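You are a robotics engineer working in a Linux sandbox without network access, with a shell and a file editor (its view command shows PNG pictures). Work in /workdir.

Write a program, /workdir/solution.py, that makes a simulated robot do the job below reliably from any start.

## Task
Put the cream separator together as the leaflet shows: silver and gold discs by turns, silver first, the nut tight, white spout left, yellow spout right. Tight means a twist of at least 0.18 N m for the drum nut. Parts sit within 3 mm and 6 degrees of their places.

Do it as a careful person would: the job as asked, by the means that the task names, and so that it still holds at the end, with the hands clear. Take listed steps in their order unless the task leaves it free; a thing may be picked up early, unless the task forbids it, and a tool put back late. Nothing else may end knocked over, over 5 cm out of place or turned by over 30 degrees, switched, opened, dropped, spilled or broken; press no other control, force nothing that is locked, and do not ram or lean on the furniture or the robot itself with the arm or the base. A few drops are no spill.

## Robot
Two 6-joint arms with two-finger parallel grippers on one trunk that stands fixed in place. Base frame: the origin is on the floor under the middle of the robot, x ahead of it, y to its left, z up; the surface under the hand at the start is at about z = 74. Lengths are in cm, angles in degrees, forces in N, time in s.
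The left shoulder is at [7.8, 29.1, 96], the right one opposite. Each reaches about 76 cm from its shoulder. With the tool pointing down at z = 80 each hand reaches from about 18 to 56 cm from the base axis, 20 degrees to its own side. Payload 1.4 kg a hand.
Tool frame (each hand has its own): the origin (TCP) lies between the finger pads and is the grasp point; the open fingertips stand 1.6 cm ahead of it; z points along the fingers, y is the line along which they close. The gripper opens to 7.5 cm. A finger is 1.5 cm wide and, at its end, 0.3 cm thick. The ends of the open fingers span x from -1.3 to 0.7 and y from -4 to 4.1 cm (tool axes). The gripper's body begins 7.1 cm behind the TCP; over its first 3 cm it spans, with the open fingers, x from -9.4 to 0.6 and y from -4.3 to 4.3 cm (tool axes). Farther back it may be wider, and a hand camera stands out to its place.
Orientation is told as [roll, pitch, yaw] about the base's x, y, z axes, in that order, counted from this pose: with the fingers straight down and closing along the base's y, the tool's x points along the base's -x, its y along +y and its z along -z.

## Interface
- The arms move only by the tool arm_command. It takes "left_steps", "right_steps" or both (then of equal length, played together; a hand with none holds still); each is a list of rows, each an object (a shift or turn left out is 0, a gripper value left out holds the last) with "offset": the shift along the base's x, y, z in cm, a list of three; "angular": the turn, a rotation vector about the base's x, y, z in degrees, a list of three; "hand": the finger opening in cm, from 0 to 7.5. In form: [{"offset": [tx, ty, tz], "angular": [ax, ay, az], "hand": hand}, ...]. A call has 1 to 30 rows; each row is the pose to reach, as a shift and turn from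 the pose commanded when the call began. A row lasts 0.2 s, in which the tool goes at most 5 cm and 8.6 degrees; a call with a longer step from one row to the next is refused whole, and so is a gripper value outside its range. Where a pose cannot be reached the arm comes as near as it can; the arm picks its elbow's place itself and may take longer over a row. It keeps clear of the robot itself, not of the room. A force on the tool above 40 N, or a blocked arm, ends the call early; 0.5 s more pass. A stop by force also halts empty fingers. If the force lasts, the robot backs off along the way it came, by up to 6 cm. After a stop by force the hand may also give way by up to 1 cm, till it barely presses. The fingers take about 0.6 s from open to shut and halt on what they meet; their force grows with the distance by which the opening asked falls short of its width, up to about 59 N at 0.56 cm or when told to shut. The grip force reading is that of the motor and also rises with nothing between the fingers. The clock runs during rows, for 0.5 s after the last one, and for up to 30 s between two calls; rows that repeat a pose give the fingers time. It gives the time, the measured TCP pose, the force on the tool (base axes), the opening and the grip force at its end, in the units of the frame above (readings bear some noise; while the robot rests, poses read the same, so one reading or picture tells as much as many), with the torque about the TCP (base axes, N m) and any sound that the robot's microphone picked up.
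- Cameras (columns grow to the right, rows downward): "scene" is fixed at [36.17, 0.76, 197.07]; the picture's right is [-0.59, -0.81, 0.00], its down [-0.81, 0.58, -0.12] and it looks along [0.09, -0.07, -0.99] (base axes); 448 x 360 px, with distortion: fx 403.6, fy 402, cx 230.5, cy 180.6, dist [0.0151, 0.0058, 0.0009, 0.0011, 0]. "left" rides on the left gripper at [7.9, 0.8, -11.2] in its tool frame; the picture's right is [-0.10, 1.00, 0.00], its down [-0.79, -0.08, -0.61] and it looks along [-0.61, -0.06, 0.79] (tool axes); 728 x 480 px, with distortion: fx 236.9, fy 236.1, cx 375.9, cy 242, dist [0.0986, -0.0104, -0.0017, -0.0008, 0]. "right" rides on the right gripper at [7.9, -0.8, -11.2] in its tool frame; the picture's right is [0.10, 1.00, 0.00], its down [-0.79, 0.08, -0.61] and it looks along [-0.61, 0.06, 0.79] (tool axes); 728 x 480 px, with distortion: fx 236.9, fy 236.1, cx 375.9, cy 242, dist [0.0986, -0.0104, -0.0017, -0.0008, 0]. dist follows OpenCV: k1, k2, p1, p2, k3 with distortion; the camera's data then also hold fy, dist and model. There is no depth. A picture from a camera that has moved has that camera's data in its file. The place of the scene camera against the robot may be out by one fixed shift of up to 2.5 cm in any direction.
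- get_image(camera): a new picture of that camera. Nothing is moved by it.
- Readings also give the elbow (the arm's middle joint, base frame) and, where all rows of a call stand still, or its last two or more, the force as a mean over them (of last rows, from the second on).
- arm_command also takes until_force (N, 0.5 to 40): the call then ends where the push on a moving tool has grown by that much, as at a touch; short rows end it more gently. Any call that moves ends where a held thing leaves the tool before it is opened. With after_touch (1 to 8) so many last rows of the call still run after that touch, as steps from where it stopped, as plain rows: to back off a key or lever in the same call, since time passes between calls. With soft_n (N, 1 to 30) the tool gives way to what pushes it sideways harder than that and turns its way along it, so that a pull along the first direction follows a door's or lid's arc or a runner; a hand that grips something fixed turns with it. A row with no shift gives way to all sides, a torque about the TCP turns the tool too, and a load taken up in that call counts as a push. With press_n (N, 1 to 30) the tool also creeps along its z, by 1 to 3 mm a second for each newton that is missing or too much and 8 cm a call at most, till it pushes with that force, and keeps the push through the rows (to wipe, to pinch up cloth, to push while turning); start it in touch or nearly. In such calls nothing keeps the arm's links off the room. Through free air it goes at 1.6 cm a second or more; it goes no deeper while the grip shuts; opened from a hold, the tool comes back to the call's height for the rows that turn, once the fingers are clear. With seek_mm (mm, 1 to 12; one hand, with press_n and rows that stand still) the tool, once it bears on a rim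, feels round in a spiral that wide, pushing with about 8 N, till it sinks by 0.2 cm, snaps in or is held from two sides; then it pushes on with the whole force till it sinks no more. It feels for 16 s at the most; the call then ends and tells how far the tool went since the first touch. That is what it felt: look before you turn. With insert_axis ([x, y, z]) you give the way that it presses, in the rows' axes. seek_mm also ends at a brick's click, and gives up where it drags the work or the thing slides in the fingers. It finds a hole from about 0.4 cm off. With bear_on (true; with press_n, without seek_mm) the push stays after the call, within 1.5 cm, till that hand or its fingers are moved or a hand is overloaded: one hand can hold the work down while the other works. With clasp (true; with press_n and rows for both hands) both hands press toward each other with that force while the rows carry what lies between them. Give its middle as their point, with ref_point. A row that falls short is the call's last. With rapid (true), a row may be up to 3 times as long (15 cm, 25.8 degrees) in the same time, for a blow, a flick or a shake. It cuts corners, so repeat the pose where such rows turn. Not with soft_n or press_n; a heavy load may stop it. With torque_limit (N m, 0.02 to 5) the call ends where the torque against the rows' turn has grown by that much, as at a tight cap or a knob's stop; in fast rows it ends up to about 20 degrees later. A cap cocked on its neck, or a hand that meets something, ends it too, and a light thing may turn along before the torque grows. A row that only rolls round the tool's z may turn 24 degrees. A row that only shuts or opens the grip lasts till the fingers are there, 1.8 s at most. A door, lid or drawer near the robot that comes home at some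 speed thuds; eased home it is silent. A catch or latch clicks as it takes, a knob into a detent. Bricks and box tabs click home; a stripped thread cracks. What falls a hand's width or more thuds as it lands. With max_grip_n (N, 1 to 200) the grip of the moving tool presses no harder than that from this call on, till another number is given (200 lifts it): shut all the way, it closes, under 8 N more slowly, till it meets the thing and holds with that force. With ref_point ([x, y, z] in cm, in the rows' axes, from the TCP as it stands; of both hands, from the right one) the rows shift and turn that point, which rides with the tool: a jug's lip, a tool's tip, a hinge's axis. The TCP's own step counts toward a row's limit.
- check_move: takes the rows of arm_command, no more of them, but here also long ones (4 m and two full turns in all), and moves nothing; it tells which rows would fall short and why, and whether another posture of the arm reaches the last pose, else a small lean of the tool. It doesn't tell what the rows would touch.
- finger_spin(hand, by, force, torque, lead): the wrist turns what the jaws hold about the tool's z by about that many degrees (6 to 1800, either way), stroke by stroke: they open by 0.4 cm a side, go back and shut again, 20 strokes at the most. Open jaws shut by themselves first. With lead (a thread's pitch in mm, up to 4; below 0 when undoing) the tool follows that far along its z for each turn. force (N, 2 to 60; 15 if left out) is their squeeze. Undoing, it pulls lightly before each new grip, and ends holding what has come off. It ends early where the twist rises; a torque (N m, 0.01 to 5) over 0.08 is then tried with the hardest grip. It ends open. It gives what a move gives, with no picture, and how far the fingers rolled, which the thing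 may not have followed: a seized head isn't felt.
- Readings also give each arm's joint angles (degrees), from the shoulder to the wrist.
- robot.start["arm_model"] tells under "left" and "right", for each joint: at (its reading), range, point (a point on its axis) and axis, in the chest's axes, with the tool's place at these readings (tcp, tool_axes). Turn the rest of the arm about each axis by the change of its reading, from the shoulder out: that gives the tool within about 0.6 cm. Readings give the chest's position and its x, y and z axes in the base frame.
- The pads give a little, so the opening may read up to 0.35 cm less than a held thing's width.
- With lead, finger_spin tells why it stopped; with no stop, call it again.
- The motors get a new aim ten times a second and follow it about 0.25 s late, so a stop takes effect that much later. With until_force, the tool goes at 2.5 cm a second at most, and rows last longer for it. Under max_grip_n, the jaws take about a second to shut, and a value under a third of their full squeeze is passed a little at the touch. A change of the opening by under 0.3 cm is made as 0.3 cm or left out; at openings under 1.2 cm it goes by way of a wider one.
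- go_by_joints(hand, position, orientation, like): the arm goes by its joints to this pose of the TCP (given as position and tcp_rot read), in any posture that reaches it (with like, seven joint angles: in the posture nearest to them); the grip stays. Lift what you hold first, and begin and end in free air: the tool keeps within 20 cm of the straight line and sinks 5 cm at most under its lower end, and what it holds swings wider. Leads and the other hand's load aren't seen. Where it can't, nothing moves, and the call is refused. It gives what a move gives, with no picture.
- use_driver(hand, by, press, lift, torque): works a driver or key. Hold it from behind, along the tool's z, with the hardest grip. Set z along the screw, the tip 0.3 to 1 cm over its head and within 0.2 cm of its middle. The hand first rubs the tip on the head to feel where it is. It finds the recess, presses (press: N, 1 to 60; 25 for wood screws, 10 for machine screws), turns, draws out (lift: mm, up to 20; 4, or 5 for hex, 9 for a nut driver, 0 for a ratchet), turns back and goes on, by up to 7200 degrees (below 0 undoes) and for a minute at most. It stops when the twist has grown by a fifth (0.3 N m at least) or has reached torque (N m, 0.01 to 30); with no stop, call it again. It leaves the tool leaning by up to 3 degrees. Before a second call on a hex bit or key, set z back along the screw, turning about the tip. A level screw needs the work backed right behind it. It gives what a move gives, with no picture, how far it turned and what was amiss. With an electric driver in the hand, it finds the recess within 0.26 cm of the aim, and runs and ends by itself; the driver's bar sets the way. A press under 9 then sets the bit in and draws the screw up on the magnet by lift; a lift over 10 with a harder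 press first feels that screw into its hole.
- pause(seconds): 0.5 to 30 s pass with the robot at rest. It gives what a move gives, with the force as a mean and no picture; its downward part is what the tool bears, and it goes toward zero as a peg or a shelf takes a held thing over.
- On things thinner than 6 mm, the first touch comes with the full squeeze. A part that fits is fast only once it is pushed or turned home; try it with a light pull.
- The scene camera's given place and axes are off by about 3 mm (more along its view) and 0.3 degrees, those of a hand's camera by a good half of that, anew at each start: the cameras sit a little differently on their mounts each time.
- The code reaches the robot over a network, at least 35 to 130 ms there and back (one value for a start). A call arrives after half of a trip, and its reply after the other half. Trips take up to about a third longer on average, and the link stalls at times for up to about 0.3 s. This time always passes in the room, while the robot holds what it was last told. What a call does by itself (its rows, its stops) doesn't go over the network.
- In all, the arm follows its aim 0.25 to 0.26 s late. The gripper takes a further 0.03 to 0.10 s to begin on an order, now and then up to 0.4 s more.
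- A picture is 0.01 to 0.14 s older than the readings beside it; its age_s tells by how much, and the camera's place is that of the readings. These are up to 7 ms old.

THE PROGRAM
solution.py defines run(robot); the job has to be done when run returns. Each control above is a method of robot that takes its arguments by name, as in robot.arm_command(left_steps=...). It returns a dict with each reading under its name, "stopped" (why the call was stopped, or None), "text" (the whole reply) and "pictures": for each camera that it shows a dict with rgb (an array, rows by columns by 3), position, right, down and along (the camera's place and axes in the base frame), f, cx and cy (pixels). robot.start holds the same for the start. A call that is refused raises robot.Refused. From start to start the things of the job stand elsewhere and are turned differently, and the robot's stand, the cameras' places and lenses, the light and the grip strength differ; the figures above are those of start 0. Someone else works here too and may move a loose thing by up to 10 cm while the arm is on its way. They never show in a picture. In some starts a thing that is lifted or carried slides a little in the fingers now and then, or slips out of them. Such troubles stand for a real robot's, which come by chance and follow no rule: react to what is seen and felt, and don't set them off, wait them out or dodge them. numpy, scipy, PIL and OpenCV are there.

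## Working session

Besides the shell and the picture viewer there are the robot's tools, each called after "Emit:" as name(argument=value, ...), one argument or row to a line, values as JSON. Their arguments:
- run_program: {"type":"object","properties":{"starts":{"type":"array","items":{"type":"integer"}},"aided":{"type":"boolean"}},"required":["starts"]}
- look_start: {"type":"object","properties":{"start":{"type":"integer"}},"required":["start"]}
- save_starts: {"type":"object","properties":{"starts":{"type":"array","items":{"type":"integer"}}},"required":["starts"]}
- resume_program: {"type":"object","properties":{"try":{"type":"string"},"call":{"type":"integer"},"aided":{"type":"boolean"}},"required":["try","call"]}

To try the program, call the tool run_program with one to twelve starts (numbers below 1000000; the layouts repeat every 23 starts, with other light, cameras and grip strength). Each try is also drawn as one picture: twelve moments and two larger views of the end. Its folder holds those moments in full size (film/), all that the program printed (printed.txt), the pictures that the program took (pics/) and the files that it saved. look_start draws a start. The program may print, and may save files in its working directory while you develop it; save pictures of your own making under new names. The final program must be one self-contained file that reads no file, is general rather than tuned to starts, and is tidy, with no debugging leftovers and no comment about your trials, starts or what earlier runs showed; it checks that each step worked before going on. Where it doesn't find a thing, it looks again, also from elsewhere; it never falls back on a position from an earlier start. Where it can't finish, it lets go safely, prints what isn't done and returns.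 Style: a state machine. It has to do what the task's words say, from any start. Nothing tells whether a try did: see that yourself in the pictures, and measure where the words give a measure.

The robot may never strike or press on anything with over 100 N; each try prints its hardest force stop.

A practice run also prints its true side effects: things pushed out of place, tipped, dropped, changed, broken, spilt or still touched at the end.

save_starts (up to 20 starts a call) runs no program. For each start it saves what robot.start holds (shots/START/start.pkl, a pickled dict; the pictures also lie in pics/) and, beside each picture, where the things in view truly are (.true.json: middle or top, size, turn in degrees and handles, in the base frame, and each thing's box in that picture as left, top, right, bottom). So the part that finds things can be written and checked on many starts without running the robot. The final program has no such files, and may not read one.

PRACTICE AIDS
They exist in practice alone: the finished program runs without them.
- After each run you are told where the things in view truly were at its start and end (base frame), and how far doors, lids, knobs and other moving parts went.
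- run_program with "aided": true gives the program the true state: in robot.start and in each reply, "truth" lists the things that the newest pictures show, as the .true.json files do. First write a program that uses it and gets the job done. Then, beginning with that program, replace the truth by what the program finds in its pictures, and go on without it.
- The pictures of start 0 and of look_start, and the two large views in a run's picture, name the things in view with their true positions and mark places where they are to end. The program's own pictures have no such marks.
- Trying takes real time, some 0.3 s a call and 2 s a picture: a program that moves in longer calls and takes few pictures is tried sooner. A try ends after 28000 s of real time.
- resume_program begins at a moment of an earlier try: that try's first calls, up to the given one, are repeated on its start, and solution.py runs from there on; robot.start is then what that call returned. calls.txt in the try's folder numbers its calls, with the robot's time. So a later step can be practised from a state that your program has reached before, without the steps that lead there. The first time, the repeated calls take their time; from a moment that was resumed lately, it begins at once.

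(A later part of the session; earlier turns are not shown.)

```bash
cd /workdir; cat src/10_vision.py
```

```text
# ---------------------------------------------------------------- pictures and edge fitting

# Outline of the left hand in its own picture, shut and wide open; the right hand is its mirror image.
FINGER_OUTLINES = np.array([
    [[[375, 209], [380, 225], [385, 330], [313, 330], [317, 300], [365, 238]],
     [[314, 214], [320, 228], [319, 360], [207, 328], [215, 313], [288, 243]]],
    [[[378, 209], [372, 222], [372, 330], [445, 330], [432, 287], [388, 237]],
     [[441, 203], [438, 215], [449, 330], [577, 330], [540, 292], [470, 238]]]], float)
PALM_OUTLINE = np.array([[205, 318], [585, 305], [585, 480], [205, 480]], float)
FINE = 4096     # to save memory, tones and grains are kept as whole numbers, so many to the unit


class View:
    """One picture with its lens and the pose of its camera (x right, y down, z along)."""

    def __init__(self, picture, hand=None, opening=None):
        rgb = np.ascontiguousarray(picture["rgb"])
        self.focal = np.array([picture["f"], picture.get("fy", picture["f"])], float)
        self.centre = np.array([picture["cx"], picture["cy"]], float)
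        self.dist = np.array(picture.get("dist", np.zeros(5)), float)
        self.pose = Pose(picture["position"], squared_up([picture["right"], picture["down"], picture["along"]]))
        self.size = np.array(rgb.shape[1::-1])
        self.white = max(float(np.percentile(rgb[::4, ::4, 1], 90)), 100.0)
        r, g, b = cv2.split(cv2.GaussianBlur(rgb.astype(np.float32), (0, 0), 0.5) * (FINE / self.white))
        self.tone = cv2.merge([(r + g + b) / 3, 0.9 * (r - g), 0.7 * ((r + g) / 2 - b)]).astype(np.int16)
        self.free = np.ones(rgb.shape[:2], np.uint8)
        if hand:
            for outline in [f[0] + opening / 7.5 * (f[1] - f[0]) for f in FINGER_OUTLINES] + [PALM_OUTLINE]:
                outline = outline if hand == "left" else outline * [-1, 1] + [2 * self.centre[0], 0]
                cv2.fillPoly(self.free, [np.round(outline).astype(np.int32)], 0)
            self.free = cv2.erode(self.free, np.ones((9, 9), np.uint8))
        self.free[:3], self.free[-3:], self.free[:, :3], self.free[:, -3:] = 0, 0, 0, 0
        self.smooth = cv2.GaussianBlur(rgb, (0, 0), 1.0)

    @cached_property
    def grain(self):
        """At each pixel, the doubled direction of the edge there; its length tells how clear the edge is."""
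        gx, gy = (cv2.Sobel(self.tone, cv2.CV_32F, *d, scale=1.5 / 8) for d in ((1, 0), (0, 1)))
        xx, xy, yy = (gx * gx).sum(2), (gx * gy).sum(2), (gy * gy).sum(2)
        energy = xx + yy + (0.07 * (self.tone[..., 0] + np.float32(0.2 * FINE))) ** 2
        return cv2.GaussianBlur(np.dstack([xx - yy, 2 * xy]) * (FINE / energy[..., None]), (0, 0), 0.8).astype(np.int16)

    def likeness(self, colour, pixels):
        """How well some pixels keep within a colour's three ranges, from 0 to 1."""
        r, g, b = np.moveaxis(self.lookup(self.smooth, pixels).astype(np.float32) + 4, -1, 0)
        out = 1.0
        for hue, (low, high), soft in zip(np.log([r / g, b / g, (r + g + b) / 3 / self.white]), colour, (0.08, 0.12, 0.3)):
            out = out * np.clip(0.5 + np.minimum(hue - low, high - hue) / (2 * soft), 0, 1)
        return out

    def project(self, points):
        """Pixels of points in the base frame; what lies outside the lens's field gets a far pixel."""
        c = (points - self.pose.p) @ self.pose.R
        depth = np.maximum(c[..., 2], 1e-3)
        x, y = c[..., 0] / depth, c[..., 1] / depth
        r2 = np.minimum(x * x + y * y, 4.0)
        k1, k2, p1, p2, k3 = self.dist
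        k = 1 + r2 * (k1 + r2 * (k2 + r2 * k3))
        uv = np.stack([x * k + 2 * p1 * x * y + p2 * (r2 + 2 * x * x),
                       y * k + 2 * p2 * x * y + p1 * (r2 + 2 * y * y)], -1)
        return np.where(r2[..., None] < 4.0, uv * self.focal + self.centre, -1e3)

    def sees(self, pixels):
        i = np.clip(np.round(pixels).astype(int), 0, self.size - 1)
        return self.free[i[..., 1], i[..., 0]] > 0

    def pixel_size(self, point):
        """About how many centimetres a pixel spans at that point."""
        return max((point - self.pose.p) @ self.pose.axis, 4.0) / self.focal[0]

    @staticmethod
    def lookup(image, pixels):
        """Bilinear values of an image at an array of pixels of any shape."""
        flat = pixels.reshape(-1, 2)
        padded = np.zeros((len(flat) // 512 * 512 + 512, 2), np.float32)
        padded[:len(flat)] = flat
        out = cv2.remap(image, padded.reshape(-1, 512, 2), None, cv2.INTER_LINEAR, borderMode=cv2.BORDER_REPLICATE)
        return out.reshape(len(padded), -1)[:len(flat)].reshape(pixels.shape[:-1] + image.shape[2:])

    def share(self, colour, points):
        """The mean likeness to a colour over the last axis of some points, and the part of them in sight."""
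        pixels = self.project(points)
        seen = self.sees(pixels)
        return (self.likeness(colour, pixels) * seen).sum(-1) / (seen.sum(-1) + 1e-6), seen.mean(-1)

    def edge_peaks(self, pixels, normals, reach):
        """For each point: the offsets of the edges along its normal, and how telling each is (0 to 1)."""
        s = np.arange(-reach - 1.5, reach + 1.6, 0.5)
        line = pixels[:, None] + s[:, None] * normals[:, None]
        side = 1.2 * normals[:, None, ::-1] * [1, -1]
        tone = sum(self.lookup(self.tone, line + k * side) / np.float32(3 * FINE) for k in (-1, 0, 1))
        step = np.linalg.norm(tone[:, 3:] - tone[:, :-3], axis=2)
        clear = self.sees(line)
        a, b, c = step[:, :-2], step[:, 1:-1], step[:, 2:]
        peak = (b > a) & (b >= c) & clear[:, 4:-1] & clear[:, 1:-4]
        offsets = (s[4:-1] + s[1:-4]) / 2 + 0.25 * (a - c) / np.minimum(a - 2 * b + c, -1e-6) * peak
        faint = 0.06 * ((tone[:, 4:-1, 0] + tone[:, 1:-4, 0]) / 2 + 0.2)
        return offsets, peak * b * b / (b * b + faint * faint)

    def edge_score(self, points, tangents, weights):
        """How well edges through the points, along the tangents, fit the picture; sums over the last axis."""
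        pixels = self.project(points)
        t = self.project(points + 0.02 * tangents) - pixels
        t /= np.linalg.norm(t, axis=-1, keepdims=True) + 1e-9
        facing = np.stack([t[..., 1] ** 2 - t[..., 0] ** 2, -2 * t[..., 0] * t[..., 1]], -1)
        weights = weights * self.sees(pixels)
        return (weights * (self.lookup(self.grain, pixels) * facing).sum(-1)).sum(-1) / FINE, weights.sum(-1)


class Shape:
    """A body of revolution, by a closed profile of (radius, height, weight of the edge at that corner).

    Lines (start, end, weight) and rods (start, end, radius, weight) are what tells its turn about its axis."""

    def __init__(self, profile, colour=None, lines=(), rods=(), period=360.0):
        self.profile = np.array(profile, float)
        self.colour, self.period = colour, period
        self.lines = [(np.array(a, float), np.array(b, float), w) for a, b, w in lines]
        self.rods = [(np.array(a, float), np.array(b, float), r, w) for a, b, r, w in rods]
        self.radius, self.height = self.profile[:, :2].max(0)
        self.middle = UP * self.height / 2
        self.extent = max([np.hypot(self.radius, self.height / 2)] + [np.linalg.norm(b - self.middle) + r for _, b, r, _ in self.rods])

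    def laid(self, R):
        """The pose in which the body has some orientation, its middle over the origin and its lowest point level with it."""
        lowest = (self.profile[:, 1] * R[2, 2] - self.profile[:, 0] * np.hypot(*R[:2, 2])).min()
        return Pose([*-(R @ self.middle)[:2], -lowest], R)

    def skin(self, count):
        """Points spread evenly over the surface."""
        corners = self.profile[:, :2]
        areas = np.linalg.norm(np.diff(corners, axis=0), axis=1) * (corners[1:, 0] + corners[:-1, 0])
        edges = np.r_[0, np.cumsum(areas)] / areas.sum()
        r, z = (np.interp((np.arange(count) + 0.5) / count, edges, c) for c in corners.T)
        a = 2.39996 * np.arange(count)
        return np.c_[r * np.cos(a), r * np.sin(a), z]

    @cached_property
    def landmarks(self):
        """A few points that span the body."""
        return np.vstack([self.skin(14)] + [rod[:2] for rod in self.rods])

    @cached_property
    def balls(self):
        """Centres and radii of small balls that stand for the body when it is carried."""
        out = [np.c_[self.skin(160), np.zeros(160)]]
        out += [np.c_[np.linspace(a, b, 6), np.full(6, r)] for a, b, r, _ in self.rods]
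        return np.vstack(out)

    @cached_property
    def distance_map(self):
        solid = np.zeros((int(20 * (self.height + 4)), int(20 * (self.radius + 2))), np.uint8)
        cv2.fillPoly(solid, [np.round(20 * (self.profile[:, :2] + [0, 2])).astype(np.int32)], 1)
        return (cv2.distanceTransform(1 - solid, cv2.DIST_L2, 5) - cv2.distanceTransform(solid, cv2.DIST_L2, 5)) / 20

    def distance(self, points):
        """Signed distance of points in the body's frame from its surface."""
        place = np.stack([np.hypot(points[..., 0], points[..., 1]), points[..., 2] + 2], -1)
        inside = np.clip(place, 0, [self.radius + 1.9, self.height + 3.9])
        out = View.lookup(self.distance_map, 20 * inside) + 0.8 * np.linalg.norm(place - inside, axis=-1)
        for a, b, r, _ in self.rods:
            u = np.clip((points - a) @ (b - a) / ((b - a) @ (b - a)), 0, 1)
            out = np.minimum(out, np.linalg.norm(points - a - u[..., None] * (b - a), axis=-1) - r)
        return out

    def hides(self, eye, points):
        """Which points lie behind the body as seen from the eye (all in the body's frame)."""
        (r0, z0), (r1, z1) = self.profile[:, :2].T, np.roll(self.profile[:, :2], -1, 0).T
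        z1 = np.where(abs(z1 - z0) < 1e-3, z0 + 1e-3, z1)
        d = unit(eye - points)
        slope = (r1 - r0) / (z1 - z0)
        r = r0 + slope * (points[:, 2:] - z0)
        dr = slope * d[:, 2:]
        a = (d[:, :2] ** 2).sum(1)[:, None] - dr * dr
        b = (d[:, :2] * points[:, :2]).sum(1)[:, None] - r * dr
        c = (points[:, :2] ** 2).sum(1)[:, None] - r * r
        det = b * b - a * c
        root = np.sqrt(np.maximum(det, 0))
        far = np.linalg.norm(eye - points, axis=1)[:, None]
        hidden = np.zeros(len(points), bool)
        for sign in (-1, 1):
            t = (-b + sign * root) / np.where(abs(a) < 1e-9, 1e-9, a)
            u = (points[:, 2:] + t * d[:, 2:] - z0) / (z1 - z0)
            hidden |= ((det > 0) & (t > 0.08) & (t < far) & (u >= 0) & (u <= 1)).any(1)
        return hidden

    @staticmethod
    def stroke(a, b, weight, spacing, place=-1.0):
        n = int(np.clip(np.linalg.norm(b - a) / spacing, 2, 40))
        u = (np.arange(n)[:, None] + 0.5) / n
        return np.c_[a + u * (b - a), np.tile(np.r_[unit(b - a), weight], (n, 1)), place + u]

    def round_edges(self, eye, spacing):
        found = []
        far, bearing = np.hypot(eye[0], eye[1]), np.arctan2(eye[1], eye[0])
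        for i, (r, z, weight) in enumerate(self.profile):
            if weight > 0:
                n = int(np.clip(2 * np.pi * r / spacing, 12, 140))
                a = bearing + (np.arange(n) + 0.5) * 2 * np.pi / n
                c, s, one = np.cos(a), np.sin(a), np.ones(n)
                found.append(np.c_[r * c, r * s, z * one, -s, c, 0 * one, weight * one, i * one])
            r1, z1 = self.profile[(i + 1) % len(self.profile), :2]
            grazing = (r - (r1 - r) / (z1 - z) * (z - eye[2])) / (far + 1e-6) if z1 - z > 0.35 else 1.0
            if abs(grazing) < 0.97:
                for a in np.degrees(bearing + np.array([-1, 1]) * np.arccos(grazing)):
                    found.append(self.stroke(r * level(a) + z * UP, r1 * level(a) + z1 * UP, 1.0, spacing, i))
        return found

    def straight_edges(self, eye, spacing):
        found = [self.stroke(a, b, weight, spacing) for a, b, weight in self.lines]
        for a, b, r, weight in self.rods:
            side = r * unit(np.cross(b - a, eye - a))
            found += [self.stroke(a + k * side, b + k * side, weight, spacing) for k in (-1, 1) if weight]
        return found

    def outline(self, eye, spacing, round_edges=True, straight_edges=False):
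        """Points, tangents, weights and profile places of the edges that show from the eye."""
        found = np.vstack([np.zeros((0, 8))] + (self.round_edges(eye, spacing) if round_edges else [])
                          + (self.straight_edges(eye, spacing) if straight_edges else []))
        found = found[~self.hides(eye, found[:, :3] + 0.01 * unit(found[:, :3] * [1, 1, 0] + 1e-9))]
        return found[:, :3], found[:, 3:6], found[:, 6], found[:, 7]


class Trace:
    """A body's expected edges in one view, and the picture's edges near them."""

    def __init__(self, view, shape, pose, reach, hiders=(), turned=False):
        spacing = 4.0 * view.pixel_size(pose(shape.middle))
        local, tangents, weights, places = shape.outline(pose.inverse()(view.pose.p), spacing, True, turned)
        points = pose(local)
        pixels = view.project(points)
        along = view.project(pose(local + 0.02 * tangents)) - pixels
        keep = view.sees(pixels) & (np.linalg.norm(along, axis=1) > 0.016 / spacing)
        for other, other_pose in hiders:
            back = other_pose.inverse()
            keep[keep] = ~other.hides(back(view.pose.p), back(points[keep]))
        self.shown = weights[keep].sum() / (weights.sum() + 1e-9)
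        self.points, self.pixels, self.weights, self.places = points[keep], pixels[keep], weights[keep], places[keep]
        normals = unit(along[keep])[:, ::-1] * [1, -1]
        moved = view.project(self.points[:, None] + 0.01 * np.eye(3)) - self.pixels[:, None]
        self.slope = np.einsum("nij,nj->ni", moved, normals) / 0.01
        self.offsets, self.telling = view.edge_peaks(self.pixels, normals, reach)

    def jacobian(self, about):
        """Pixels along each normal per shift of the body and per turn of it about a point."""
        return np.c_[self.slope, np.cross(self.points - about, self.slope)]

    def pull(self, shift, blur):
        """Where the nearby edges draw each point, and how firmly."""
        w = self.telling * np.exp(-0.5 * ((self.offsets - shift[:, None]) / blur) ** 2)
        total = w.sum(1)
        return (w * self.offsets).sum(1) / (total + 1e-9), self.weights * total / (total + 0.25)

    def hits(self):
        """The weight of the expected edges that the picture shows."""
        return float(self.weights @ (self.telling * np.exp(-0.5 * (self.offsets / 0.8) ** 2)).max(1, initial=0))


def spread(across, up, lean, turn_=0.1):
    """Covariance of a pose from how far it may be off: level and upright (cm), lean and turn (degrees)."""
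    return np.diag(np.r_[across, across, up, np.radians([lean, lean, turn_])] ** 2)


def lever(arm):
    """The shift and turn at the end of a lever arm, per shift and turn at its root."""
    return np.block([[np.eye(3), np.cross(arm, np.eye(3))], [np.zeros((3, 3)), np.eye(3)]])


BLURS = (2, 1.3, 0.9, 0.8)
WIDE_BLURS = (8, 5, 3.5, 2.5, 1.8, 1.3, 0.9, 0.8)


class Fit:
    """A rigid group of bodies [(shape, pose in the group)], moved from a guess onto the edges of one picture or more."""

    def __init__(self, view, group, guess, doubt, hiders=(), turned=False, blurs=BLURS, expected=None, more=()):
        self.view, self.more, self.group, self.hiders, self.turned, self.pose = view, more, group, list(hiders), turned, guess
        expected = expected or guess
        prior = np.linalg.inv(doubt)
        for blur in blurs:
            traces = self.trace(2.5 * blur + 0.5)
            slopes = [t.jacobian(self.pose.p) for t in traces]
            off = np.r_[self.pose.p - expected.p, turn_vector(self.pose.R @ expected.R.T)]
            trust = 1 / blur ** 2 / (1 + sum(t.weights.sum() for t in traces) / 150)
            step = np.zeros(6)
            for _ in range(4):
                self.information, pull = np.zeros((6, 6)), -prior @ off
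                for t, J in zip(traces, slopes):
                    aim, w = t.pull(J @ step, blur)
                    self.information += trust * J.T @ (J * w[:, None])
                    pull += trust * J.T @ (w * aim)
                step = np.linalg.solve(self.information + prior, pull)
            self.pose = Pose(self.pose.p + step[:3], turn(step[3:]) @ self.pose.R)
        self.doubt = np.linalg.inv(self.information + prior)
        self.traces = self.trace(2.0)
        self.weight = sum(t.weights.sum() for t in self.traces)
        self.match = sum(t.hits() for t in self.traces) / (self.weight + 5.0)
        self.shown = self.traces[0].shown

    def trace(self, reach):
        bodies = [(shape, self.pose * place) for shape, place in self.group]
        return [Trace(view, *body, reach, self.hiders + [b for b in bodies if b is not body], self.turned)
                for view in (self.view, *self.more) for body in bodies]


def best_fit(view, shape, guesses, doubt, hiders, blurs=BLURS, expected=None):
    """The best of a body's fits from some guesses; the first has a small lead."""
    fits = [Fit(view, [(shape, Pose())], guess, doubt, hiders, True, blurs, expected) for guess in guesses]
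    return max(fits, key=lambda fit: fit.match + 0.02 * (fit is fits[0]))


def turned_about(shape, pose):
    """A pose, and the same turned a little either way if that shows on the body."""
    return [pose] + [pose * Pose(R=spin(angle)) for angle in (-7, -3.5, 3.5, 7) if shape.lines]


def leaning(shape, pose):
    """A slender body's pose tipped a little to each side."""
    return [pose.turned(turn(0.07 * level(a)), pose.p) for a in range(0, 360, 45) if shape.height > 5 * shape.radius]


def shift_scores(view, shape, pose, shifts, hiders):
    """For each of some small shifts of a body: how much of its outline a picture shows, and how much it could."""
    spacing = max(5 * view.pixel_size(pose(shape.middle)), 0.12 * shape.radius)
    local, tangents, weights, _ = shape.outline(pose.inverse()(view.pose.p), spacing)
    points, keep = pose(local), np.ones(len(local), bool)
    for other, other_pose in hiders:
        keep &= ~other.hides(other_pose.inverse()(view.pose.p), other_pose.inverse()(points))
    points, tangents, weights = points[keep], tangents[keep] @ pose.R.T, weights[keep]
    t = view.project(points + 0.02 * tangents) - view.project(points)
    t /= np.linalg.norm(t, axis=1, keepdims=True) + 1e-9
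    facing = np.c_[t[:, 1] ** 2 - t[:, 0] ** 2, -2 * t[:, 0] * t[:, 1]]
    pixels = view.project(points + shifts[:, None])
    w = weights * view.sees(pixels)
    return np.array([(w * (view.lookup(view.grain, pixels) * facing).sum(2)).sum(1) / FINE, w.sum(1) + 0.2 * weights.sum() + 1])


def align(view, shape, pose, reach, depth, hiders=()):
    """The pose shifted across the line of sight and along it to where the edges fit best, and that score."""
    sight = unit(pose(shape.middle) - view.pose.p)
    size = view.pixel_size(pose(shape.middle))
    across = unit(np.cross(sight, view.pose.R[:, 1]))
    s = np.arange(-np.ceil(reach / size / 1.3), np.ceil(reach / size / 1.3) + 1) * size * 1.3
    shifts = (s[:, None, None] * across + s[None, :, None] * np.cross(sight, across)).reshape(-1, 3)
    shifts = shifts[np.linalg.norm(shifts, axis=1) < reach + size]
    stride = 1.5 * size * np.linalg.norm(pose.p - view.pose.p) / max(shape.radius, shape.height / 2)
    layers = stride * np.arange(-np.round(depth / stride), np.round(depth / stride) + 1)
    shifts = (shifts + layers[:, None, None] * sight).reshape(-1, 3)
    scores = np.concatenate([np.divide(*shift_scores(view, shape, pose, some, hiders)) for some in np.array_split(shifts, len(shifts) // 800 + 1)])
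    return pose.shifted(shifts[scores.argmax()]), scores.max()


def turn_scores(view, shape, pose, turns, hiders=()):
    """Evidence in one picture for each of some turns (degrees) of a body about its own axis."""
    scores = []
    for angle in turns:
        turned = pose * Pose(R=spin(angle))
        local, tangents, weights, _ = shape.outline(turned.inverse()(view.pose.p), 0.3, False, True)
        points = turned(local)
        for other, other_pose in hiders:
            weights = weights * ~other.hides(other_pose.inverse()(view.pose.p), other_pose.inverse()(points))
        total, weight = view.edge_score(points, tangents @ turned.R.T, weights)
        scores.append(total - 0.15 * weight)
    return np.array(scores)


def colour_peaks(view, shape, rest, area, count):
    """The places in an area (x and y limits) where a body resting as given would best cover its colour."""
    step = float(np.clip(0.2 * shape.radius, 0.4, 0.9))
    x, y = np.meshgrid(np.arange(*area[0], step), np.arange(*area[1], step))
    places = np.stack([x, y, 0 * x], -1)
    middles = places + rest(shape.middle)
    near = view.sees(view.project(middles)) & (np.linalg.norm(middles - view.pose.p, axis=2) < 32 + 4 * shape.radius)
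    score = np.zeros(x.shape, np.float32)
    score[near], seen = view.share(shape.colour, places[near][:, None] + rest(0.9 * (shape.skin(36) - shape.middle) + shape.middle))
    near[near] = (score[near] > 0.3) & (seen > 0.55)
    score[~near] = 0
    skin = rest(shape.skin(36)) - rest(shape.middle)
    sight = unit(middles[near] - view.pose.p)[:, None]
    flat = skin - (skin * sight).sum(2, keepdims=True) * sight
    across = unit(np.cross(sight, UP))
    a = np.radians(np.arange(0, 360, 30))[:, None]
    ways = np.cos(a) * across + np.sin(a) * np.cross(sight, across)
    halo = ways * (np.einsum("nkj,nmj->nkm", ways, flat).max(2, keepdims=True) * 1.1 + 0.6)
    score[near] -= 0.6 * view.share(shape.colour, middles[near][:, None] + halo)[0]
    window = np.ones((2 * int(0.8 * shape.radius / step) + 1,) * 2, np.uint8)
    score += 1e-5 * np.random.default_rng(0).random(score.shape).astype(np.float32)
    peaks = np.argwhere((score == cv2.dilate(score, window)) & (score > 0.2))
    return [rest.shifted(places[i, j]) for i, j in sorted(peaks, key=lambda p: -score[p[0], p[1]])[:count]]
```

```bash
cd /workdir; cat src/50_plan.py; cat dev/lib.py dev/pic.py
```

```text
# ---------------------------------------------------------------- planning grips, ways and viewpoints

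BACK_OFF = 6.0      # how far behind a grip the hand stops to look
LIFT = 2.8          # how far a part is lifted straight up
HOVER = 0.8         # how far over the stack a part is lined up
SLACK = 0.12        # how far over its seat a part with play is let go, so that the hand doesn't push it aside


def gap(balls, bodies, floor=TRAY):
    """The least distance from some balls to the floor, the robot's trunk and shoulders, and some bodies; exact up to 4 cm."""
    x, y, z, r = balls.T
    trunk = np.hypot(np.maximum(x - 17.2, 0), np.maximum(z - 85.7, 0))
    shoulder = np.hypot(np.maximum(np.hypot(x - 6, abs(y) - 30) - 6, 0), np.maximum(z - 101, 0))
    least = (np.minimum(np.minimum(trunk, shoulder), z - floor) - r).min()
    for shape, pose in bodies:
        near = balls[np.linalg.norm(balls[:, :3] - pose(shape.middle), axis=1) - balls[:, 3] < shape.extent + 4]
        if len(near):
            least = min(least, (shape.distance(pose.inverse()(near[:, :3])) - near[:, 3]).min())
    return least


def backed(tool, distance):
    return tool.shifted(-distance * tool.axis)


def grip_pose(pinch, azimuth, tilt, side):
    """The tool's pose in a part's frame, leaning toward an azimuth, with the wedge of each finger centred on the pinch."""
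    t = np.radians(tilt)
    tip = pinch.tip + max(-1.1 * np.sin(t), 0)
    depth = pinch.level - tip
    corner = np.array([1.6 * np.sin(t) - 0.55 * np.cos(t), 0, -1.6 * np.cos(t) - 0.55 * np.sin(t)])
    ahead = (1.1 * np.cos(t) - depth * np.tan(t) + (depth - 1.1 * np.sin(t)) * np.tan(np.radians(42) - t)) / 2
    return Pose(R=spin(azimuth)) * Pose([-ahead, side * pinch.offset, tip] - corner, tool_axes(0, tilt))


def ease(arm, tools, opening, bodies, floor=TRAY, shunned=()):
    """How comfortably the arm takes some tool poses: (the least gap, a score), or None if it can't.

    It has to come near some bodies; those that are shunned are given a wider berth."""
    readings = []
    for tool in tools:
        readings.append(arm.solve(tool))
        if readings[-1] is None:
            return None
    balls = np.vstack([arm.balls(q, opening, False) for q in readings])
    berth = gap(balls, shunned, 0) if shunned else np.inf
    least = min(berth, gap(balls, bodies, floor))
    room = min(arm.room(q) for q in readings)
    twist = max(abs(np.degrees(q[4]) - 90) + 0.3 * abs(np.degrees(q[5])) for q in readings)
    return least, 4 * min(least, 0.8) + 2.5 * min(berth, 1.3) + 0.15 * min(room, 10) - 0.02 * twist


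def plan_setting(arm, step, hold, axis, bodies):
    """The best turn about the stack's axis for setting a part down that is held so: (score, turn), or None."""
    pinch, options = PINCHES[step.kind], []
    period = SHAPES[step.kind].period if step.bases else 360
    turns = np.arange(0, 360, 10) if step.turn is None else step.turn + np.arange(0, 360, period)
    for angle in turns:
        tools = [axis * Pose(UP * height, spin(angle - twist)) * step.posture * hold.inverse()
                 for height, twist in ((step.entry + HOVER, 0), (step.seat + step.drop, step.twist))]
        found = ease(arm, tools + [backed(tools[1], 3)], pinch.width + 1.0, bodies, min(TRAY, axis.p[2]))
        if found and found[0] > 0:
            options.append((found[1], angle))
    return max(options, default=None)


def ground(thing):
    """The height of the floor, going by a thing's lowest point, and the edge of the board on which it leans, if it does."""
    pose, slope, floor = thing.pose, np.hypot(*thing.pose.axis[:2]), thing.lowest
    if floor > TRAY + 0.7 or thing.toppled:
        return min(floor, TRAY), []
    if slope < 0.07:
        return pose.p[2], []
    radius = min(thing.shape.profile, key=lambda corner: corner[1] * pose.axis[2] - corner[0] * slope)[0]
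    uphill = ((TRAY - TABLE) / slope - radius) * pose.axis[2] - 0.3 + BOARD.radius
    return floor, [(BOARD, Pose([*(pose.p - uphill * level(heading(pose.axis)))[:2], floor]))]


def spout_in_sight(arm, shape, grip):
    """The share of a part's spout, if it has one, that the hand's camera sees in a grip."""
    if not shape.rods:
        return 0.0
    camera, points = grip * arm.mount, np.vstack([np.linspace(a, b, 6) for a, b, _ in shape.lines[:4]])
    return np.mean(arm.lens.sees(arm.lens.project(camera.inverse()(points))) & ~shape.hides(camera.p, points))


def standing_grips(arm, thing, pinch, step):
    """Sets of grips on a standing part that differ by a turn about its axis, each set with its demerit."""
    tilts = range(-5 * int(angle_between(UP, thing.pose.axis) / 5), step.tilt + 1, 5)
    outward = arm.outward(thing.pose.p) - thing.pose.yaw
    for tilt, side in itertools.product(tilts, (-1, 1) if pinch.offset else (1,)):
        yield abs(tilt - 15) / 40, [grip_pose(pinch, outward + lean, tilt, side) for lean in range(-80, 81, 10)]


def lying_grips(thing, pinch, step):
    """The same for a part on its side. For its place in the stack the camera has to be on the side of its base."""
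    for way, tilt in itertools.product((0,) if step.bases else (0, 180), range(-50, 61, 5)):
        R = tool_axes(heading(thing.pose.axis) + way, tilt)
        grip = thing.pose.inverse() * Pose(thing.pose(UP * pinch.level) - R @ (-0.1, 0, 1), R)
        if angle_between(-UP, grip.axis) <= step.tilt:
            yield abs(tilt) / 40, [Pose(R=spin(roll)) * grip for roll in range(-30, 31, 15)]


def plan_grip(arm, thing, step, axis, others, shallower=0.0):
    """The best grip with which a part can be both taken and set down, as the tool's pose in the part's frame, or None.

    A part that is only to be put aside may be taken by the very top of its rim, which lets the hand reach farther."""
    floor, board = ground(thing)
    pinch, options = thing.pinch._replace(tip=thing.pinch.tip + shallower), []
    for demerit, grips in lying_grips(thing, pinch, step) if thing.toppled else standing_grips(arm, thing, pinch, step):
        takes = []
        for grip in grips:
            tool = thing.pose * grip
            tools = [tool.shifted((LIFT + 0.8) * UP), tool, backed(tool, BACK_OFF / 2), backed(tool, BACK_OFF)]
            found = ease(arm, tools, pinch.opening, board + [thing.body], floor, others)
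            if found and found[0] > 0.05:
                tried = sum(np.exp(-(np.linalg.norm(turn_vector(tool.R @ R.T)) / 0.4) ** 2) for R in thing.failures)
                takes.append((found[1] - demerit - 3 * tried + 2 * spout_in_sight(arm, thing.shape, grip), grip))
        takes.sort(key=lambda take: -take[0])
        for score, grip in takes[:1 if step.turn is None else None]:
            setting = plan_setting(arm, step, grip.inverse(), axis, others)
            if setting:
                options.append((score + setting[0], grip))
    if not options and not step.bases and pinch.offset and pinch.level - pinch.tip > 1.4:
        return plan_grip(arm, thing, step, axis, others, shallower + 0.5)
    return max(options, key=lambda option: option[0], default=(0, None))[1]


def plan_turning(arms, axis, bodies):
    """The best stroke for screwing the nut down: (arm, tilt, the azimuths from first to last), or None."""
    pinch, options = PINCHES["nut"], []
    for arm, tilt in itertools.product(arms, range(0, 41, 4)):
        def clear(azimuth):
            tools = [axis * Pose(UP * height) * grip_pose(pinch, azimuth, tilt, 1) for height in (NUT_SEAT, NUT_SEAT + 3.5)]
            found = ease(arm, tools, pinch.opening, bodies)
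            return bool(found) and found[0] > 0

        for free, azimuths in itertools.groupby(arm.outward(axis.p) - axis.yaw + np.arange(100, -101, -10), clear):
            azimuths = list(azimuths)
            spare = max(len(azimuths) - 13, 0) // 2
            if free and len(azimuths) > 3:
                options.append((10 * min(len(azimuths), 13) - 2.5 * tilt, arm, tilt, azimuths[spare:spare + 13]))
    return max(options, key=lambda option: option[0])[1:] if options else None


def detours():
    """Changes of the joints after the start and before the goal of a way: the shoulder raised, then at random."""
    for first, last in sorted(itertools.product(range(0, 41, 8), repeat=2), key=lambda pair: sum(pair) + max(pair)):
        yield np.radians([[0, -first, 0, 0, 0, 0], [0, -last, 0, 0, 0, 0]])
    chance = np.random.default_rng(0).normal([0, -20, 0, 0, 0, 0], [15, 15, 25, 25, 8, 8], (150, 2, 6))
    yield from np.radians(chance * np.linspace(0.4, 1.3, 150)[:, None, None])


def plan_way(arm, goal, bodies, height):
    """Readings that lead to a goal clear of some bodies, and over some height as far as may be."""
    def gaps_at(q):
        balls = arm.balls(q)
        return np.array([gap(balls, bodies), 2.5 + 0.3 * ((balls[:, 2] - balls[:, 3]).min() - height)])

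    ends = np.array([arm.q, goal])
    first, last = gaps_at(arm.q), gaps_at(goal)
    low, high = np.minimum(arm.limits[:, 0], ends), np.maximum(arm.limits[:, 1], ends)
    best = (-np.inf, None)
    for detour in detours():
        corners = [arm.q, *np.clip(ends + detour, low, high), goal]
        path = [q for a, b in zip(corners, corners[1:]) for q in arm.steps(a, b, 2.0)]
        spare = 4 - len(path) / 50      # a way of very many steps passes a posture in which the arm is hard to steer
        for i, q in enumerate(path):
            wanted = np.minimum(2.5, np.minimum(first + 0.35 * i, last + 0.35 * (len(path) - 1 - i)) - 0.3)
            spare = min(spare, *(gaps_at(q) - wanted))
            if spare < min(best[0], 0):
                break
        if spare > best[0]:
            best = spare, [b for a, b in zip(corners, corners[1:]) if abs(b - a).max() > 0] or [goal]
        if spare >= 0:
            break
    if best[0] < -1.2:
        raise NoWay(f"no clear way for the {arm.hand} arm")
    return best[1]


def plan_vantage(arm, points, bodies, distance=22.0, swing=0.0, rise=40.0, floor=TRAY):
    """Readings at which the hand's camera sees some points, from about a given way round and up."""
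    middle = np.mean(points, 0)
    grid = np.array(list(itertools.product(range(-45, 46, 15), range(10, 71, 10), (1, 1.2, 1.45), range(-45, 46, 15), range(0, 51, 10))))
    bearing, pitch, far, pan, tilt = grid.T
    a, b = np.radians(arm.outward(middle) + bearing), np.radians(pitch)
    eyes = middle - (far * distance)[:, None] * np.c_[np.cos(a) * np.cos(b), np.sin(a) * np.cos(b), -np.sin(b)]
    axes = Rotation.from_euler("yz", np.c_[-tilt, np.degrees(a) + pan], degrees=True).as_matrix() @ TOOL_DOWN
    pixels = arm.lens.project((points - eyes[:, None]) @ axes @ arm.mount.R)
    score = 8 * arm.lens.sees(pixels).mean(1) - (abs(bearing - swing) + abs(pitch - rise) + 0.4 * abs(pan)) / 30 - 2 * far
    score -= np.linalg.norm(pixels.clip(0, arm.lens.size).mean(1) - [arm.lens.centre[0], 130], axis=1) / 400
    for i in np.argsort(-score)[:2500]:
        q = arm.solve(Pose(eyes[i] - axes[i] @ arm.mount.p, axes[i]))
        if q is not None and gap(arm.balls(q), bodies, floor) > 3:
            return q
    raise NoWay(f"the {arm.hand} hand finds no place to look from")


class Floor:
    """Where the stand can be: its flange on the bare table, and its crank clear of the parts."""

    ORIGIN, CELL, SIZE = np.array([15.0, -40.0]), 0.5, (140, 150)
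    CRANK = np.array([(8.6, 0), (8.6, -3), (8.6, -6.3), (11, -6.3), (13.6, -6.3)])
    PIVOT = 5.6         # a sideways pull at the rim turns the stand about a point this far beyond its axis

    def __init__(self, views, stand):
        self.cells = np.dstack([*(self.ORIGIN[:, None, None] + self.CELL * np.indices(self.SIZE)), np.full(self.SIZE, TABLE + 0.4)])
        tones, back = [], stand.pose.inverse()
        for view in views:
            pixels = view.project(self.cells)
            seen = view.sees(pixels) & (unit(view.pose.p - self.cells)[..., 2] > 0.5)
            seen[seen] = ~stand.shape.hides(back(view.pose.p), back(self.cells[seen]))
            tones.append(np.ma.array(view.lookup(view.tone, pixels)[..., 0], mask=~seen))
        tone = np.ma.median(np.ma.stack(tones), 0).filled(0)
        away = np.linalg.norm(self.cells - stand.pose.p, axis=2)
        taken = (tone < 0.7 * np.percentile(tone[(away > 8.5) & (away < 13)], 60)) & (away > 8.6)
        taken = cv2.morphologyEx(taken.astype(np.uint8), cv2.MORPH_OPEN, np.ones((4, 4), np.uint8), anchor=(-1, -1))
        self.bare = cv2.distanceTransform(1 - taken, cv2.DIST_L2, 5) * self.CELL - stand.shape.radius
        self.bare[self.cells[..., 0] > max(stand.pose.p[0], 52) + 2] = 0
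        demerit = np.hypot(self.cells[..., 0] - 25, self.cells[..., 1] + 9) + 0.8 * np.clip(4 - self.bare, 0, 4)
        self.goal = self.cells.reshape(-1, 3)[np.argmin(demerit + 99 * ((self.bare < 1.2) | (self.cells[..., 0] < 34)))][:2]

    def at(self, image, places):
        return View.lookup(image.astype(np.float32), ((places - self.ORIGIN) / self.CELL)[..., ::-1])

    def room(self, places, yaws):
        """How much the stand has to spare at some places and turns."""
        c, s = np.cos(np.radians(yaws))[..., None], np.sin(np.radians(yaws))[..., None]
        crank = places[..., None, :] + np.stack([c * self.CRANK[:, 0] - s * self.CRANK[:, 1], s * self.CRANK[:, 0] + c * self.CRANK[:, 1]], -1)
        return np.minimum(self.at(self.bare, places) - 0.8, self.at(self.clear, crank).min(-1) - 2.3)

    def chart(self, bodies):
        """Works out how much swinging leads to the goal from each place and turn, going round some bodies."""
        self.clear = np.min([shape.distance(pose.inverse()(self.cells + 5.6 * UP)) for shape, pose in bodies], 0)
        i, j, k = np.indices((36, 41, 36))
        toll = np.where(self.room(self.goal + np.stack([i - 4, j - 20], -1), 10.0 * k) > 0, 1.0, 6.0)
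        self.far = np.full(toll.shape, 999.0)
        self.far[4, 20, 0] = 0
        for _ in range(60):
            for move in itertools.product((-1, 0, 1), repeat=3):
                shift, twist = np.hypot(*move[:2]), 1.2 * abs(move[2])
                self.far = np.minimum(self.far, np.roll(self.far, move, (0, 1, 2)) + toll * (max(shift, twist) + 0.35 * min(shift, twist)))

    def cost(self, places, yaws):
        return map_coordinates(self.far, [*(places - self.goal + (4, 20)).T, yaws / 10], order=1, mode="grid-wrap")

    def strokes(self, pose):
        """Swings by the rim, best first: the azimuth of the grip, and the stand's poses on the way.

        A straight pull at the rim would tip the stand, so each swing draws it only a little toward the grip."""
        turns = np.r_[-52:-12:4, -12:13:1.5, 16:53:4]
        azimuth, angle, draw = (g.ravel() for g in np.meshgrid(np.arange(0, 360, 10), turns, np.linspace(0, 0.05, 3), indexing="ij"))
        swept = angle[:, None] * np.linspace(0, 1, 13)
        moves = (draw * abs(angle) + 1j * self.PIVOT * np.radians(angle))[:, None] / 12 * np.exp(1j * np.radians(azimuth[:, None] + swept))
        moves[:, 1:], moves[:, 0] = (moves[:, 1:] + moves[:, :-1]) / 2, 0
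        places, yaws = pose.p[:2] + np.dstack([moves.real, moves.imag]).cumsum(1), pose.yaw + swept
        room = self.room(places[:, ::2], yaws[:, ::2])
        cost = self.cost(places[:, -1], yaws[:, -1]) + 999 * (room.min(1) < np.minimum(room[:, 0], 0) - 0.05)
        for i in np.argsort(cost)[:np.sum(cost < self.cost(places[:1, 0], yaws[:1, 0])[0] - 0.1)]:
            yield azimuth[i], [Pose([*p, pose.p[2]], spin(yaw)) for p, yaw in zip(places[i], yaws[i])]


def plan_stroke(arms, floor, stand, bodies):
    """The best pull that an arm can make: (arm, grip in the stand's frame, the stand's poses), or None."""
    pinch = PINCHES["stand"]
    for azimuth, poses in floor.strokes(stand.pose):
        options = []
        for arm, side in itertools.product(arms, (-1, 1)):
            lean = azimuth - 90 * side
            if abs(wrap(lean - arm.outward(stand.pose.p))) > 80:
                continue
            for tilt in range(5, 46, 8):
                grip = grip_pose(pinch, lean - stand.pose.yaw, tilt, side)
                tools = [poses[-1] * grip, poses[0] * grip, poses[6] * grip] + [backed(p * grip, BACK_OFF) for p in (poses[0], poses[-1])]
                found = ease(arm, tools, pinch.opening, bodies)
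                if found and found[0] > 1.5 and min(arm.room(arm.solve(tool)) for tool in tools[:3]) > 4:
                    if ease(arm, tools[1:2], pinch.opening, [stand.body])[0] > -0.05:
                        options.append((found[1] - tilt / 15, arm, grip))
        if options:
            return *max(options, key=lambda option: option[0])[1:], poses
    return None
import pickle,json,sys,glob,time,os
for f in sorted(glob.glob('/workdir/src/*.py')): exec(compile(open(f).read(),f,'exec'))
np.set_printoptions(suppress=True,linewidth=200,precision=2)
_vi=View.__init__
def _vinit(s,p,*a): _vi(s,p,*a);s.rgb=p["rgb"]
View.__init__=_vinit
NAMES={'cream separator stand':'stand','drum foot':'foot','silver cone disc':'silver','gold cone disc':'gold','blue neck disc':'neck','drum hood':'hood','white milk spout':'white','yellow cream spout':'yellow','float chamber':'chamber'}
def conv(t):
    k=NAMES[t['name']];p=np.array(t['centre'],float);p[2]=t['foot_top_z'][0];y=t['yaw']
    if k=='white': y+=180
    if k=='stand': y+=90
    if k in('white','yellow'): p-=3.85*level(y)
    if k=='stand': p-=3.0*level(y)
    return [k,Pose(p,spin(y)),t]
def truth(s):
    T={}
    for c in ['scene','left','right']:
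        for t in json.load(open(f'/workdir/shots/{s}/pics/000_{c}.true.json'))['things']: T[tuple(t['centre'])]=t
    return [conv(t) for t in T.values()]
def loadviews(run):
    d=pickle.load(open(run+'/data.pkl','rb'));V=[]
    for p in d['pics']:
        h=p['cam'];v=View(p['pic'],h if h!='scene' else None,p['read'].get(h+'_grip_width'));v.hand=h;v.read=p['read'];v.given=v.pose;V.append(v)
    return V,d
def aimed(v,X,rad,S,traces=(),gam=0.7):
    C=v.pose.p;d=np.array(X)-C;D=np.linalg.norm(d);z=d/D
    x=unit(np.cross(z,UP));y=np.cross(z,x)
    g=(np.arange(S)-S/2+.5)/(S/2)*rad/D;a,b=np.meshgrid(g,g)
    m=v.project(C+z+a[...,None]*x+b[...,None]*y).astype(np.float32)
    im=cv2.remap(v.rgb[:,:,::-1].copy(),m,None,cv2.INTER_CUBIC);im=(255*(im/255.)**gam).astype(np.uint8)
    for P in traces:
        c=(P-C)@np.array([x,y,z]).T;uv=c[:,:2]/c[:,2:]*D/rad*S/2+S/2-.5
        for u in uv: cv2.circle(im,(int(u[0]*8),int(u[1]*8)),7,(255,0,255),-1,cv2.LINE_AA,3)
    return im
def sheet(ims,cols=4,name='/workdir/tmp/a.png'):
    ims=list(ims);cols=min(cols,len(ims))
    while len(ims)%cols: ims.append(ims[0]*0)
    cv2.imwrite(name,np.vstack([np.hstack(ims[i:i+cols]) for i in range(0,len(ims),cols)]))
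def label(im,t): cv2.putText(im,str(t),(4,16),0,0.5,(0,255,0),2);return im
def replay(run,n=None):
    d=pickle.load(open(run+'/data.pkl','rb'))
    class R: start=d['start']
    arms={h:Arm(R,h) for h in('left','right')};V=[]
    for p in d['pics'][:n]:
        if p['cam']=='scene': V.append(View(p['pic']));continue
        a=arms[p['cam']];R.get_image=staticmethod(lambda camera:{'pictures':{camera:p['pic']}});a.opening=p['read'][a.hand+'_grip_width'];a.q=a.joints(a.read_pose(p['read']));V.append(a.look());V[-1].read=p['read'];V[-1].truth=p['truth']
    return list(arms.values()),V,d
_src=open('/workdir/src/40_survey.py').read()
_c=_src[_src.index('def calibrate'):_src.index('def refit')].replace('def calibrate','def anchored').replace("            add(columns_of[thing], np.eye(6)","""            if hasattr(thing,'true'):
                off[:2]=(thing.pose.p-thing.true.p)[:2];firm[:2]=.06**-2
                if thing.kind not in('gold','silver','hood','stand','foot'): firm[:3]=[10,10,1]
            elif thing.kind in('bowl','plug'): firm[2]=1
            add(columns_of[thing], np.eye(6)""")
exec(_c)
def attach(T,G):
    for t in T:
        g=min([g for g in G if g[0]==t.kind],key=lambda g:np.linalg.norm(g[1].p-t.pose.p),default=None)
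        if g and np.linalg.norm(g[1].p-t.pose.p)<3 and angle_between(UP,t.pose.axis)<3: t.true=g[1]
def geofit(items,shape,fixed=(),blur=1.,free=0.):
    # items (view,pose,hiders); ties equal coordinates; per-item free shift with sd `free`
    pr=shape.profile;idx={};M=np.array([[idx.setdefault(('r',r),len(idx)),idx.setdefault(('z',z),len(idx))] for r,z,w in pr]);keys=list(idx);n=len(keys)
    H=np.diag([1e8 if k[1]==0 or k in fixed else 100. for k in keys]);g=np.zeros(n);ms=[]
    for v,P,hd in items:
        t=Trace(v,shape,P,2.5*blur+.5,hd)
        if len(t.weights)<15: continue
        ms.append(t.hits()/t.weights.sum())
        G=np.zeros((len(t.weights),n));i0=np.floor(t.places).astype(int);u=t.places-i0;i1=(i0+1)%len(M)
        rad=unit(P.inverse()(t.points)*[1,1,0])@P.R.T;jr=(rad*t.slope).sum(1);jz=t.slope@P.axis;ar=np.arange(len(u))
        for ii,ww in((i0,1-u),(i1,u)): np.add.at(G,(ar,M[ii,0]),ww*jr);np.add.at(G,(ar,M[ii,1]),ww*jz)
        m,w=t.pull(np.zeros(len(u)),blur);w=w/np.maximum(t.weights,.05)*(t.weights>0)/blur**2;J=np.c_[G,t.slope];A=J.T@(J*w[:,None]);b=J.T@(w*m)
        K=A[:n,n:]@np.linalg.inv(A[n:,n:]+np.eye(3)/max(free,1e-4)**2);H+=A[:n,:n]-K@A[n:,:n];g+=b[:n]-K@b[n:]
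    x=np.linalg.solve(H,g);pr=pr.copy();pr[:,:2]+=x[M];return Shape(pr,shape.colour),np.mean(ms)
def evidence(items,shape,px=45,pad=.5,zmin=-.7):
    r=np.arange(0.2,shape.radius+pad,1/px);z=np.arange(shape.height+pad,zmin,-1/px);r,z=np.meshgrid(r,z)
    acc=np.zeros(r.shape);cnt=np.zeros(r.shape)+3
    for v,P,*_ in items:
        gx,gy=(cv2.Sobel(v.tone,cv2.CV_32F,*d,scale=1.5/8) for d in((1,0),(0,1)))
        T=np.dstack([(gx*gx).sum(2),(gx*gy).sum(2),(gy*gy).sum(2)])/((v.tone[...,0]+.3)**2)[...,None]
        wv=(15/np.linalg.norm(v.pose.p-P.p))**2
        for a in np.random.rand()+np.arange(0,6.28,.2):
            c,s=np.cos(a),np.sin(a);X=P(np.dstack([r*c,r*s,z])[::3,::3]);uv=v.project(X)
            t=v.project(X+P.R@[-.02*s,.02*c,0])-uv;t/=np.linalg.norm(t,axis=2,keepdims=True)+1e-9
            ok=v.sees(uv)
            if ok.mean()<.8: continue
            big=lambda m:cv2.warpAffine(m.astype(np.float32),np.array([[3,0,0],[0,3,0.]]),r.shape[::-1],borderMode=cv2.BORDER_REPLICATE)
            uv=big(uv);t=big(t);S=v.lookup(T,uv)
            gn=S[...,0]*t[...,1]**2-2*S[...,1]*t[...,0]*t[...,1]+S[...,2]*t[...,0]**2
            e=np.minimum(np.sqrt(np.maximum(2*gn-S[...,0]-S[...,2],0)),.25);ok=big(ok)
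            acc+=wv*e*ok;cnt+=wv*ok
    e=(acc/cnt).astype(np.float32);e=e-0.7*cv2.GaussianBlur(e,(0,0),px/5);im=cv2.cvtColor((255*np.clip(e/e.max(),0,1)**.8).astype(np.uint8),cv2.COLOR_GRAY2BGR)
    f=lambda a,b:(int(round((a-.2)*px)),int(round((shape.height+pad-b)*px)))
    for a in np.arange(1,shape.radius+pad):
        for b in np.arange(0,shape.height+pad): cv2.circle(im,f(a,b),1,(0,200,0),-1)
    for a,b,w in shape.profile: cv2.circle(im,f(a,b),2,(255,0,255) if w else (255,128,0),-1)
    return im
def padcat(ims):
    H=max(i.shape[0] for i in ims);return np.hstack([np.pad(i,((H-i.shape[0],0),(0,4),(0,0)),constant_values=60) for i in ims])
def rows(R,name='/workdir/tmp/a.png'):
    W=max(r.shape[1] for r in R);cv2.imwrite(name,np.vstack([np.pad(r,((0,0),(0,W-r.shape[1]),(0,0))) for r in R]))
def strip(V):
    for v in V:
        v.__dict__.pop('grain',None)
NAMES.update({'drum nut':'nut','red float':'float','milk tank':'bowl','milk stopper':'plug'})
def tthings(T):
    T=T['things'] if isinstance(T,dict) else T
    return [t for t in T or [] if t['name'] in NAMES]
def tbase(t,axis=UP):
    k=NAMES[t['name']];y=t['yaw']+{'white':180,'stand':90}.get(k,0);R=turn_onto(UP,axis)@spin(y)
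    c=np.array(t['centre'],float)
    if t['tilt']==0: c[2]=(c[2]+np.mean(t['foot_top_z'])*2)/3
    return k,Pose(c-R@[{'white':3.85,'yellow':3.85,'stand':3.0}.get(k,0),0,t['size'][2]/2],R)
def closeups(*a): return list(stream(*a))
def stream(runs,states=None):
    for r in runs:
      for f in sorted(glob.glob(f'/workdir/runs/{r}*/data.pkl')):
        d=pickle.load(open(f,'rb'))
        for i,p in enumerate(d['pics']):
            if 'pose' not in p or p['state']=='survey' or (states and p['state'] not in states): continue
            v=View(p['pic'],p['cam'],p['opening']);v.pose=Pose(*p['pose']);v.p=p;v.name=f.split('/')[3][:3]+f.split('/')[3][9:]+':%d'%i;yield v
def load_ck(run,n):
    class U(pickle.Unpickler):
        def persistent_load(s,i): return None if i=='robot' else globals()[i[2:]] if i[0]=='c' else (SHAPES if i[0]=='s' else HOLDERS)[i[2:]]
    return U(open(glob.glob(f'/workdir/runs/{run}*/ck_{n}.pkl')[0],'rb')).load()
def note(*a,level=0): print(*['%.2f'%x if isinstance(x,float) else x for x in a])
import sys,pickle,cv2,numpy as np,glob
# pic.py run idx,.. [scale cols x0,y0,x1,y1] : pictures with fitted traces
d=pickle.load(open(glob.glob('/workdir/runs/'+sys.argv[1]+'*/data.pkl')[0],'rb'))
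A=sys.argv+[None]*5
idx=[int(x) for x in A[2].split(',')];sc=float(A[3] or 1);cols=int(A[4] or 2);box=[int(x) for x in (A[5] or '0,0,728,330').split(',')]
ims=[]
for i in idx:
    p=d['pics'][i];im=p['pic']['rgb'][:,:,::-1]
    if im.shape[1]!=728: im=np.pad(im,((0,120),(0,280),(0,0)))
    im=cv2.resize((255*(im[box[1]:box[3],box[0]:box[2]]/255.)**.8).astype(np.uint8),None,fx=sc,fy=sc,interpolation=cv2.INTER_CUBIC)
    F=p.get('fits',[]) if not A[6] else []
    for (m,px),c in zip(F[-3:],[(255,0,255),(0,255,0),(255,255,0)]):
        for u in (px-box[:2]+.5)*sc-.5: cv2.circle(im,(int(u[0]*8),int(u[1]*8)),7,c,-1,cv2.LINE_AA,3)
    cv2.putText(im,'%d %s %s'%(i,p.get('state',''),[float(f[0]) for f in F[-3:]]),(5,16),0,0.5,(0,255,0),2);ims.append(im)
while len(ims)%cols: ims.append(ims[0]*0)
cv2.imwrite('/workdir/tmp/a.png',np.vstack([np.hstack(ims[i:i+cols]) for i in range(0,len(ims),cols)]))
```

```bash
cd /workdir; grep -n -E "white" runs/054_start131/log.txt | cut -c1-260 | head -30; grep -n -A40 "pick white" runs/054_start131/log.txt | cut -c1-200 | grep -v "low " | head -70
```

```text
1:55 found 20 [('stand', [53.6, -3.2, 74.0], 1), ('chamber', [61.1, -28.6, 74.6], 1), ('neck', [31.0, 30.8, 74.9], 13), ('silver', [60.7, 23.6, 76.0], 1), ('yellow', [46.3, -23.9, 74.8], 0), ('silver', [53.1, 26.8, 76.1], 0), ('silver', [46.4, 37.2, 76.1], 0),
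620:788 pick white right [ 29.84 -46.46  74.94] tilt 10.00 
621:793   seen white [ 0.02 -0.09 -0.01] m 0.77 lean 0.7
622:795   seen white [-0.03 -0.04 -0.02] m 0.75 lean 0.8
658:822 lowered white [ 0.03 -0.02  0.18] proud 0.19 lean 0.2 [0.4 0.4 0. ]
662:826 placed white [-0.05  0.2  -0.07] lean 0.4 off 0.4 m 0.73 w 357
664:828 placed white [-0.07  0.11 -0.05] lean 0.2 off -2.6 m 0.65 w 293
742:895   gauge white [-0.05  0.13] [-0.03 -0.  ]
834:965   gauge white [-0.05  0.13] [0.03 0.08]
620:788 pick white right [ 29.84 -46.46  74.94] tilt 10.00 
621-793   seen white [ 0.02 -0.09 -0.01] m 0.77 lean 0.7
622-795   seen white [-0.03 -0.04 -0.02] m 0.75 lean 0.8
623-796   at grip [-0.02  0.05 -0.03] None
624-797   width 0.41
625-800   held m 0.70 w 447 shown 0.75
626-800   in hand [ 0.18  0.03 -0.11] [ 1.18 -0.05  1.57] o 0.41
627-800 STATE carry 14 pic 169
628-803 STATE line_up 14 pic 169
629-804   held m 0.76 w 445 shown 0.76
630-804   in hand [0.6  0.04 0.55] [-0.64  3.52  0.38] o 0.35
631-804   stack [-0.02  0.18 -0.18] lean 0.7 m 0.70 w 238 [0.02 0.02 0.06]
632-804   lined [-0.43 -0.59 -0.55] lean 4.39
633-807   held m 0.72 w 445 shown 0.76
634-807   in hand [0. 0. 0.] [-0.01  0.02 -0.01] o 0.35
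635-807   stack [-0.16  0.21 -0.15] lean 0.7 m 0.73 w 187 [0.02 0.03 0.06]
636-807   lined [-0.05  0.07  0.01] lean 0.08
637-808 STATE lower 14 pic 171
645-816   held m 0.78 w 387 shown 0.66
646-816   in hand [-0.    0.    0.01] [-0.01 -0.02 -0.01] o 0.35
647-816   stack [-0.12  0.23 -0.11] lean 0.8 m 0.76 w 295 [0.02 0.02 0.03]
648-816   lined [ 0.05 -0.01  0.04] lean 0.10
653-821   felt 0.17
654-821 STATE centre 14 pic 172
655-822   held m 0.74 w 327 shown 0.56
656-822   in hand [ 0.  0. -0.] [-0.   -0.01  0.01] o 0.35
657-822   stack [-0.14  0.2  -0.12] lean 0.8 m 0.76 w 324 [0.02 0.02 0.02]
658-822 lowered white [ 0.03 -0.02  0.18] proud 0.19 lean 0.2 [0.4 0.4 0. ]
659-822 STATE let_go 14 pic 173
660-825 STATE check 15 pic 173
```

```bash
cd /workdir; python3 dev/pic.py 054_start131 167,169,171,172,173,174 1 2; grep -n "STATE" runs/054_start131/log.txt | sed -n '/ 14 pic/p' | head; ls runs/054_start131 | head -20
```

```text
504:608 STATE check 14 pic 138
507:609 STATE choose 14 pic 139
508:609 STATE reach_nut 14 pic 139
512:616 STATE run_down 14 pic 140
516:623 STATE run_down 14 pic 141
520:631 STATE run_down 14 pic 142
524:639 STATE run_down 14 pic 143
528:646 STATE run_down 14 pic 144
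532:653 STATE run_down 14 pic 145
536:661 STATE run_down 14 pic 146
calls.txt
ck_115.pkl
ck_139.pkl
ck_163.pkl
ck_181.pkl
ck_203.pkl
ck_214.pkl
ck_216.pkl
ck_220.pkl
ck_227.pkl
ck_228.pkl
ck_231.pkl
ck_232.pkl
ck_243.pkl
ck_246.pkl
ck_250.pkl
ck_257.pkl
ck_260.pkl
ck_261.pkl
ck_272.pkl
```

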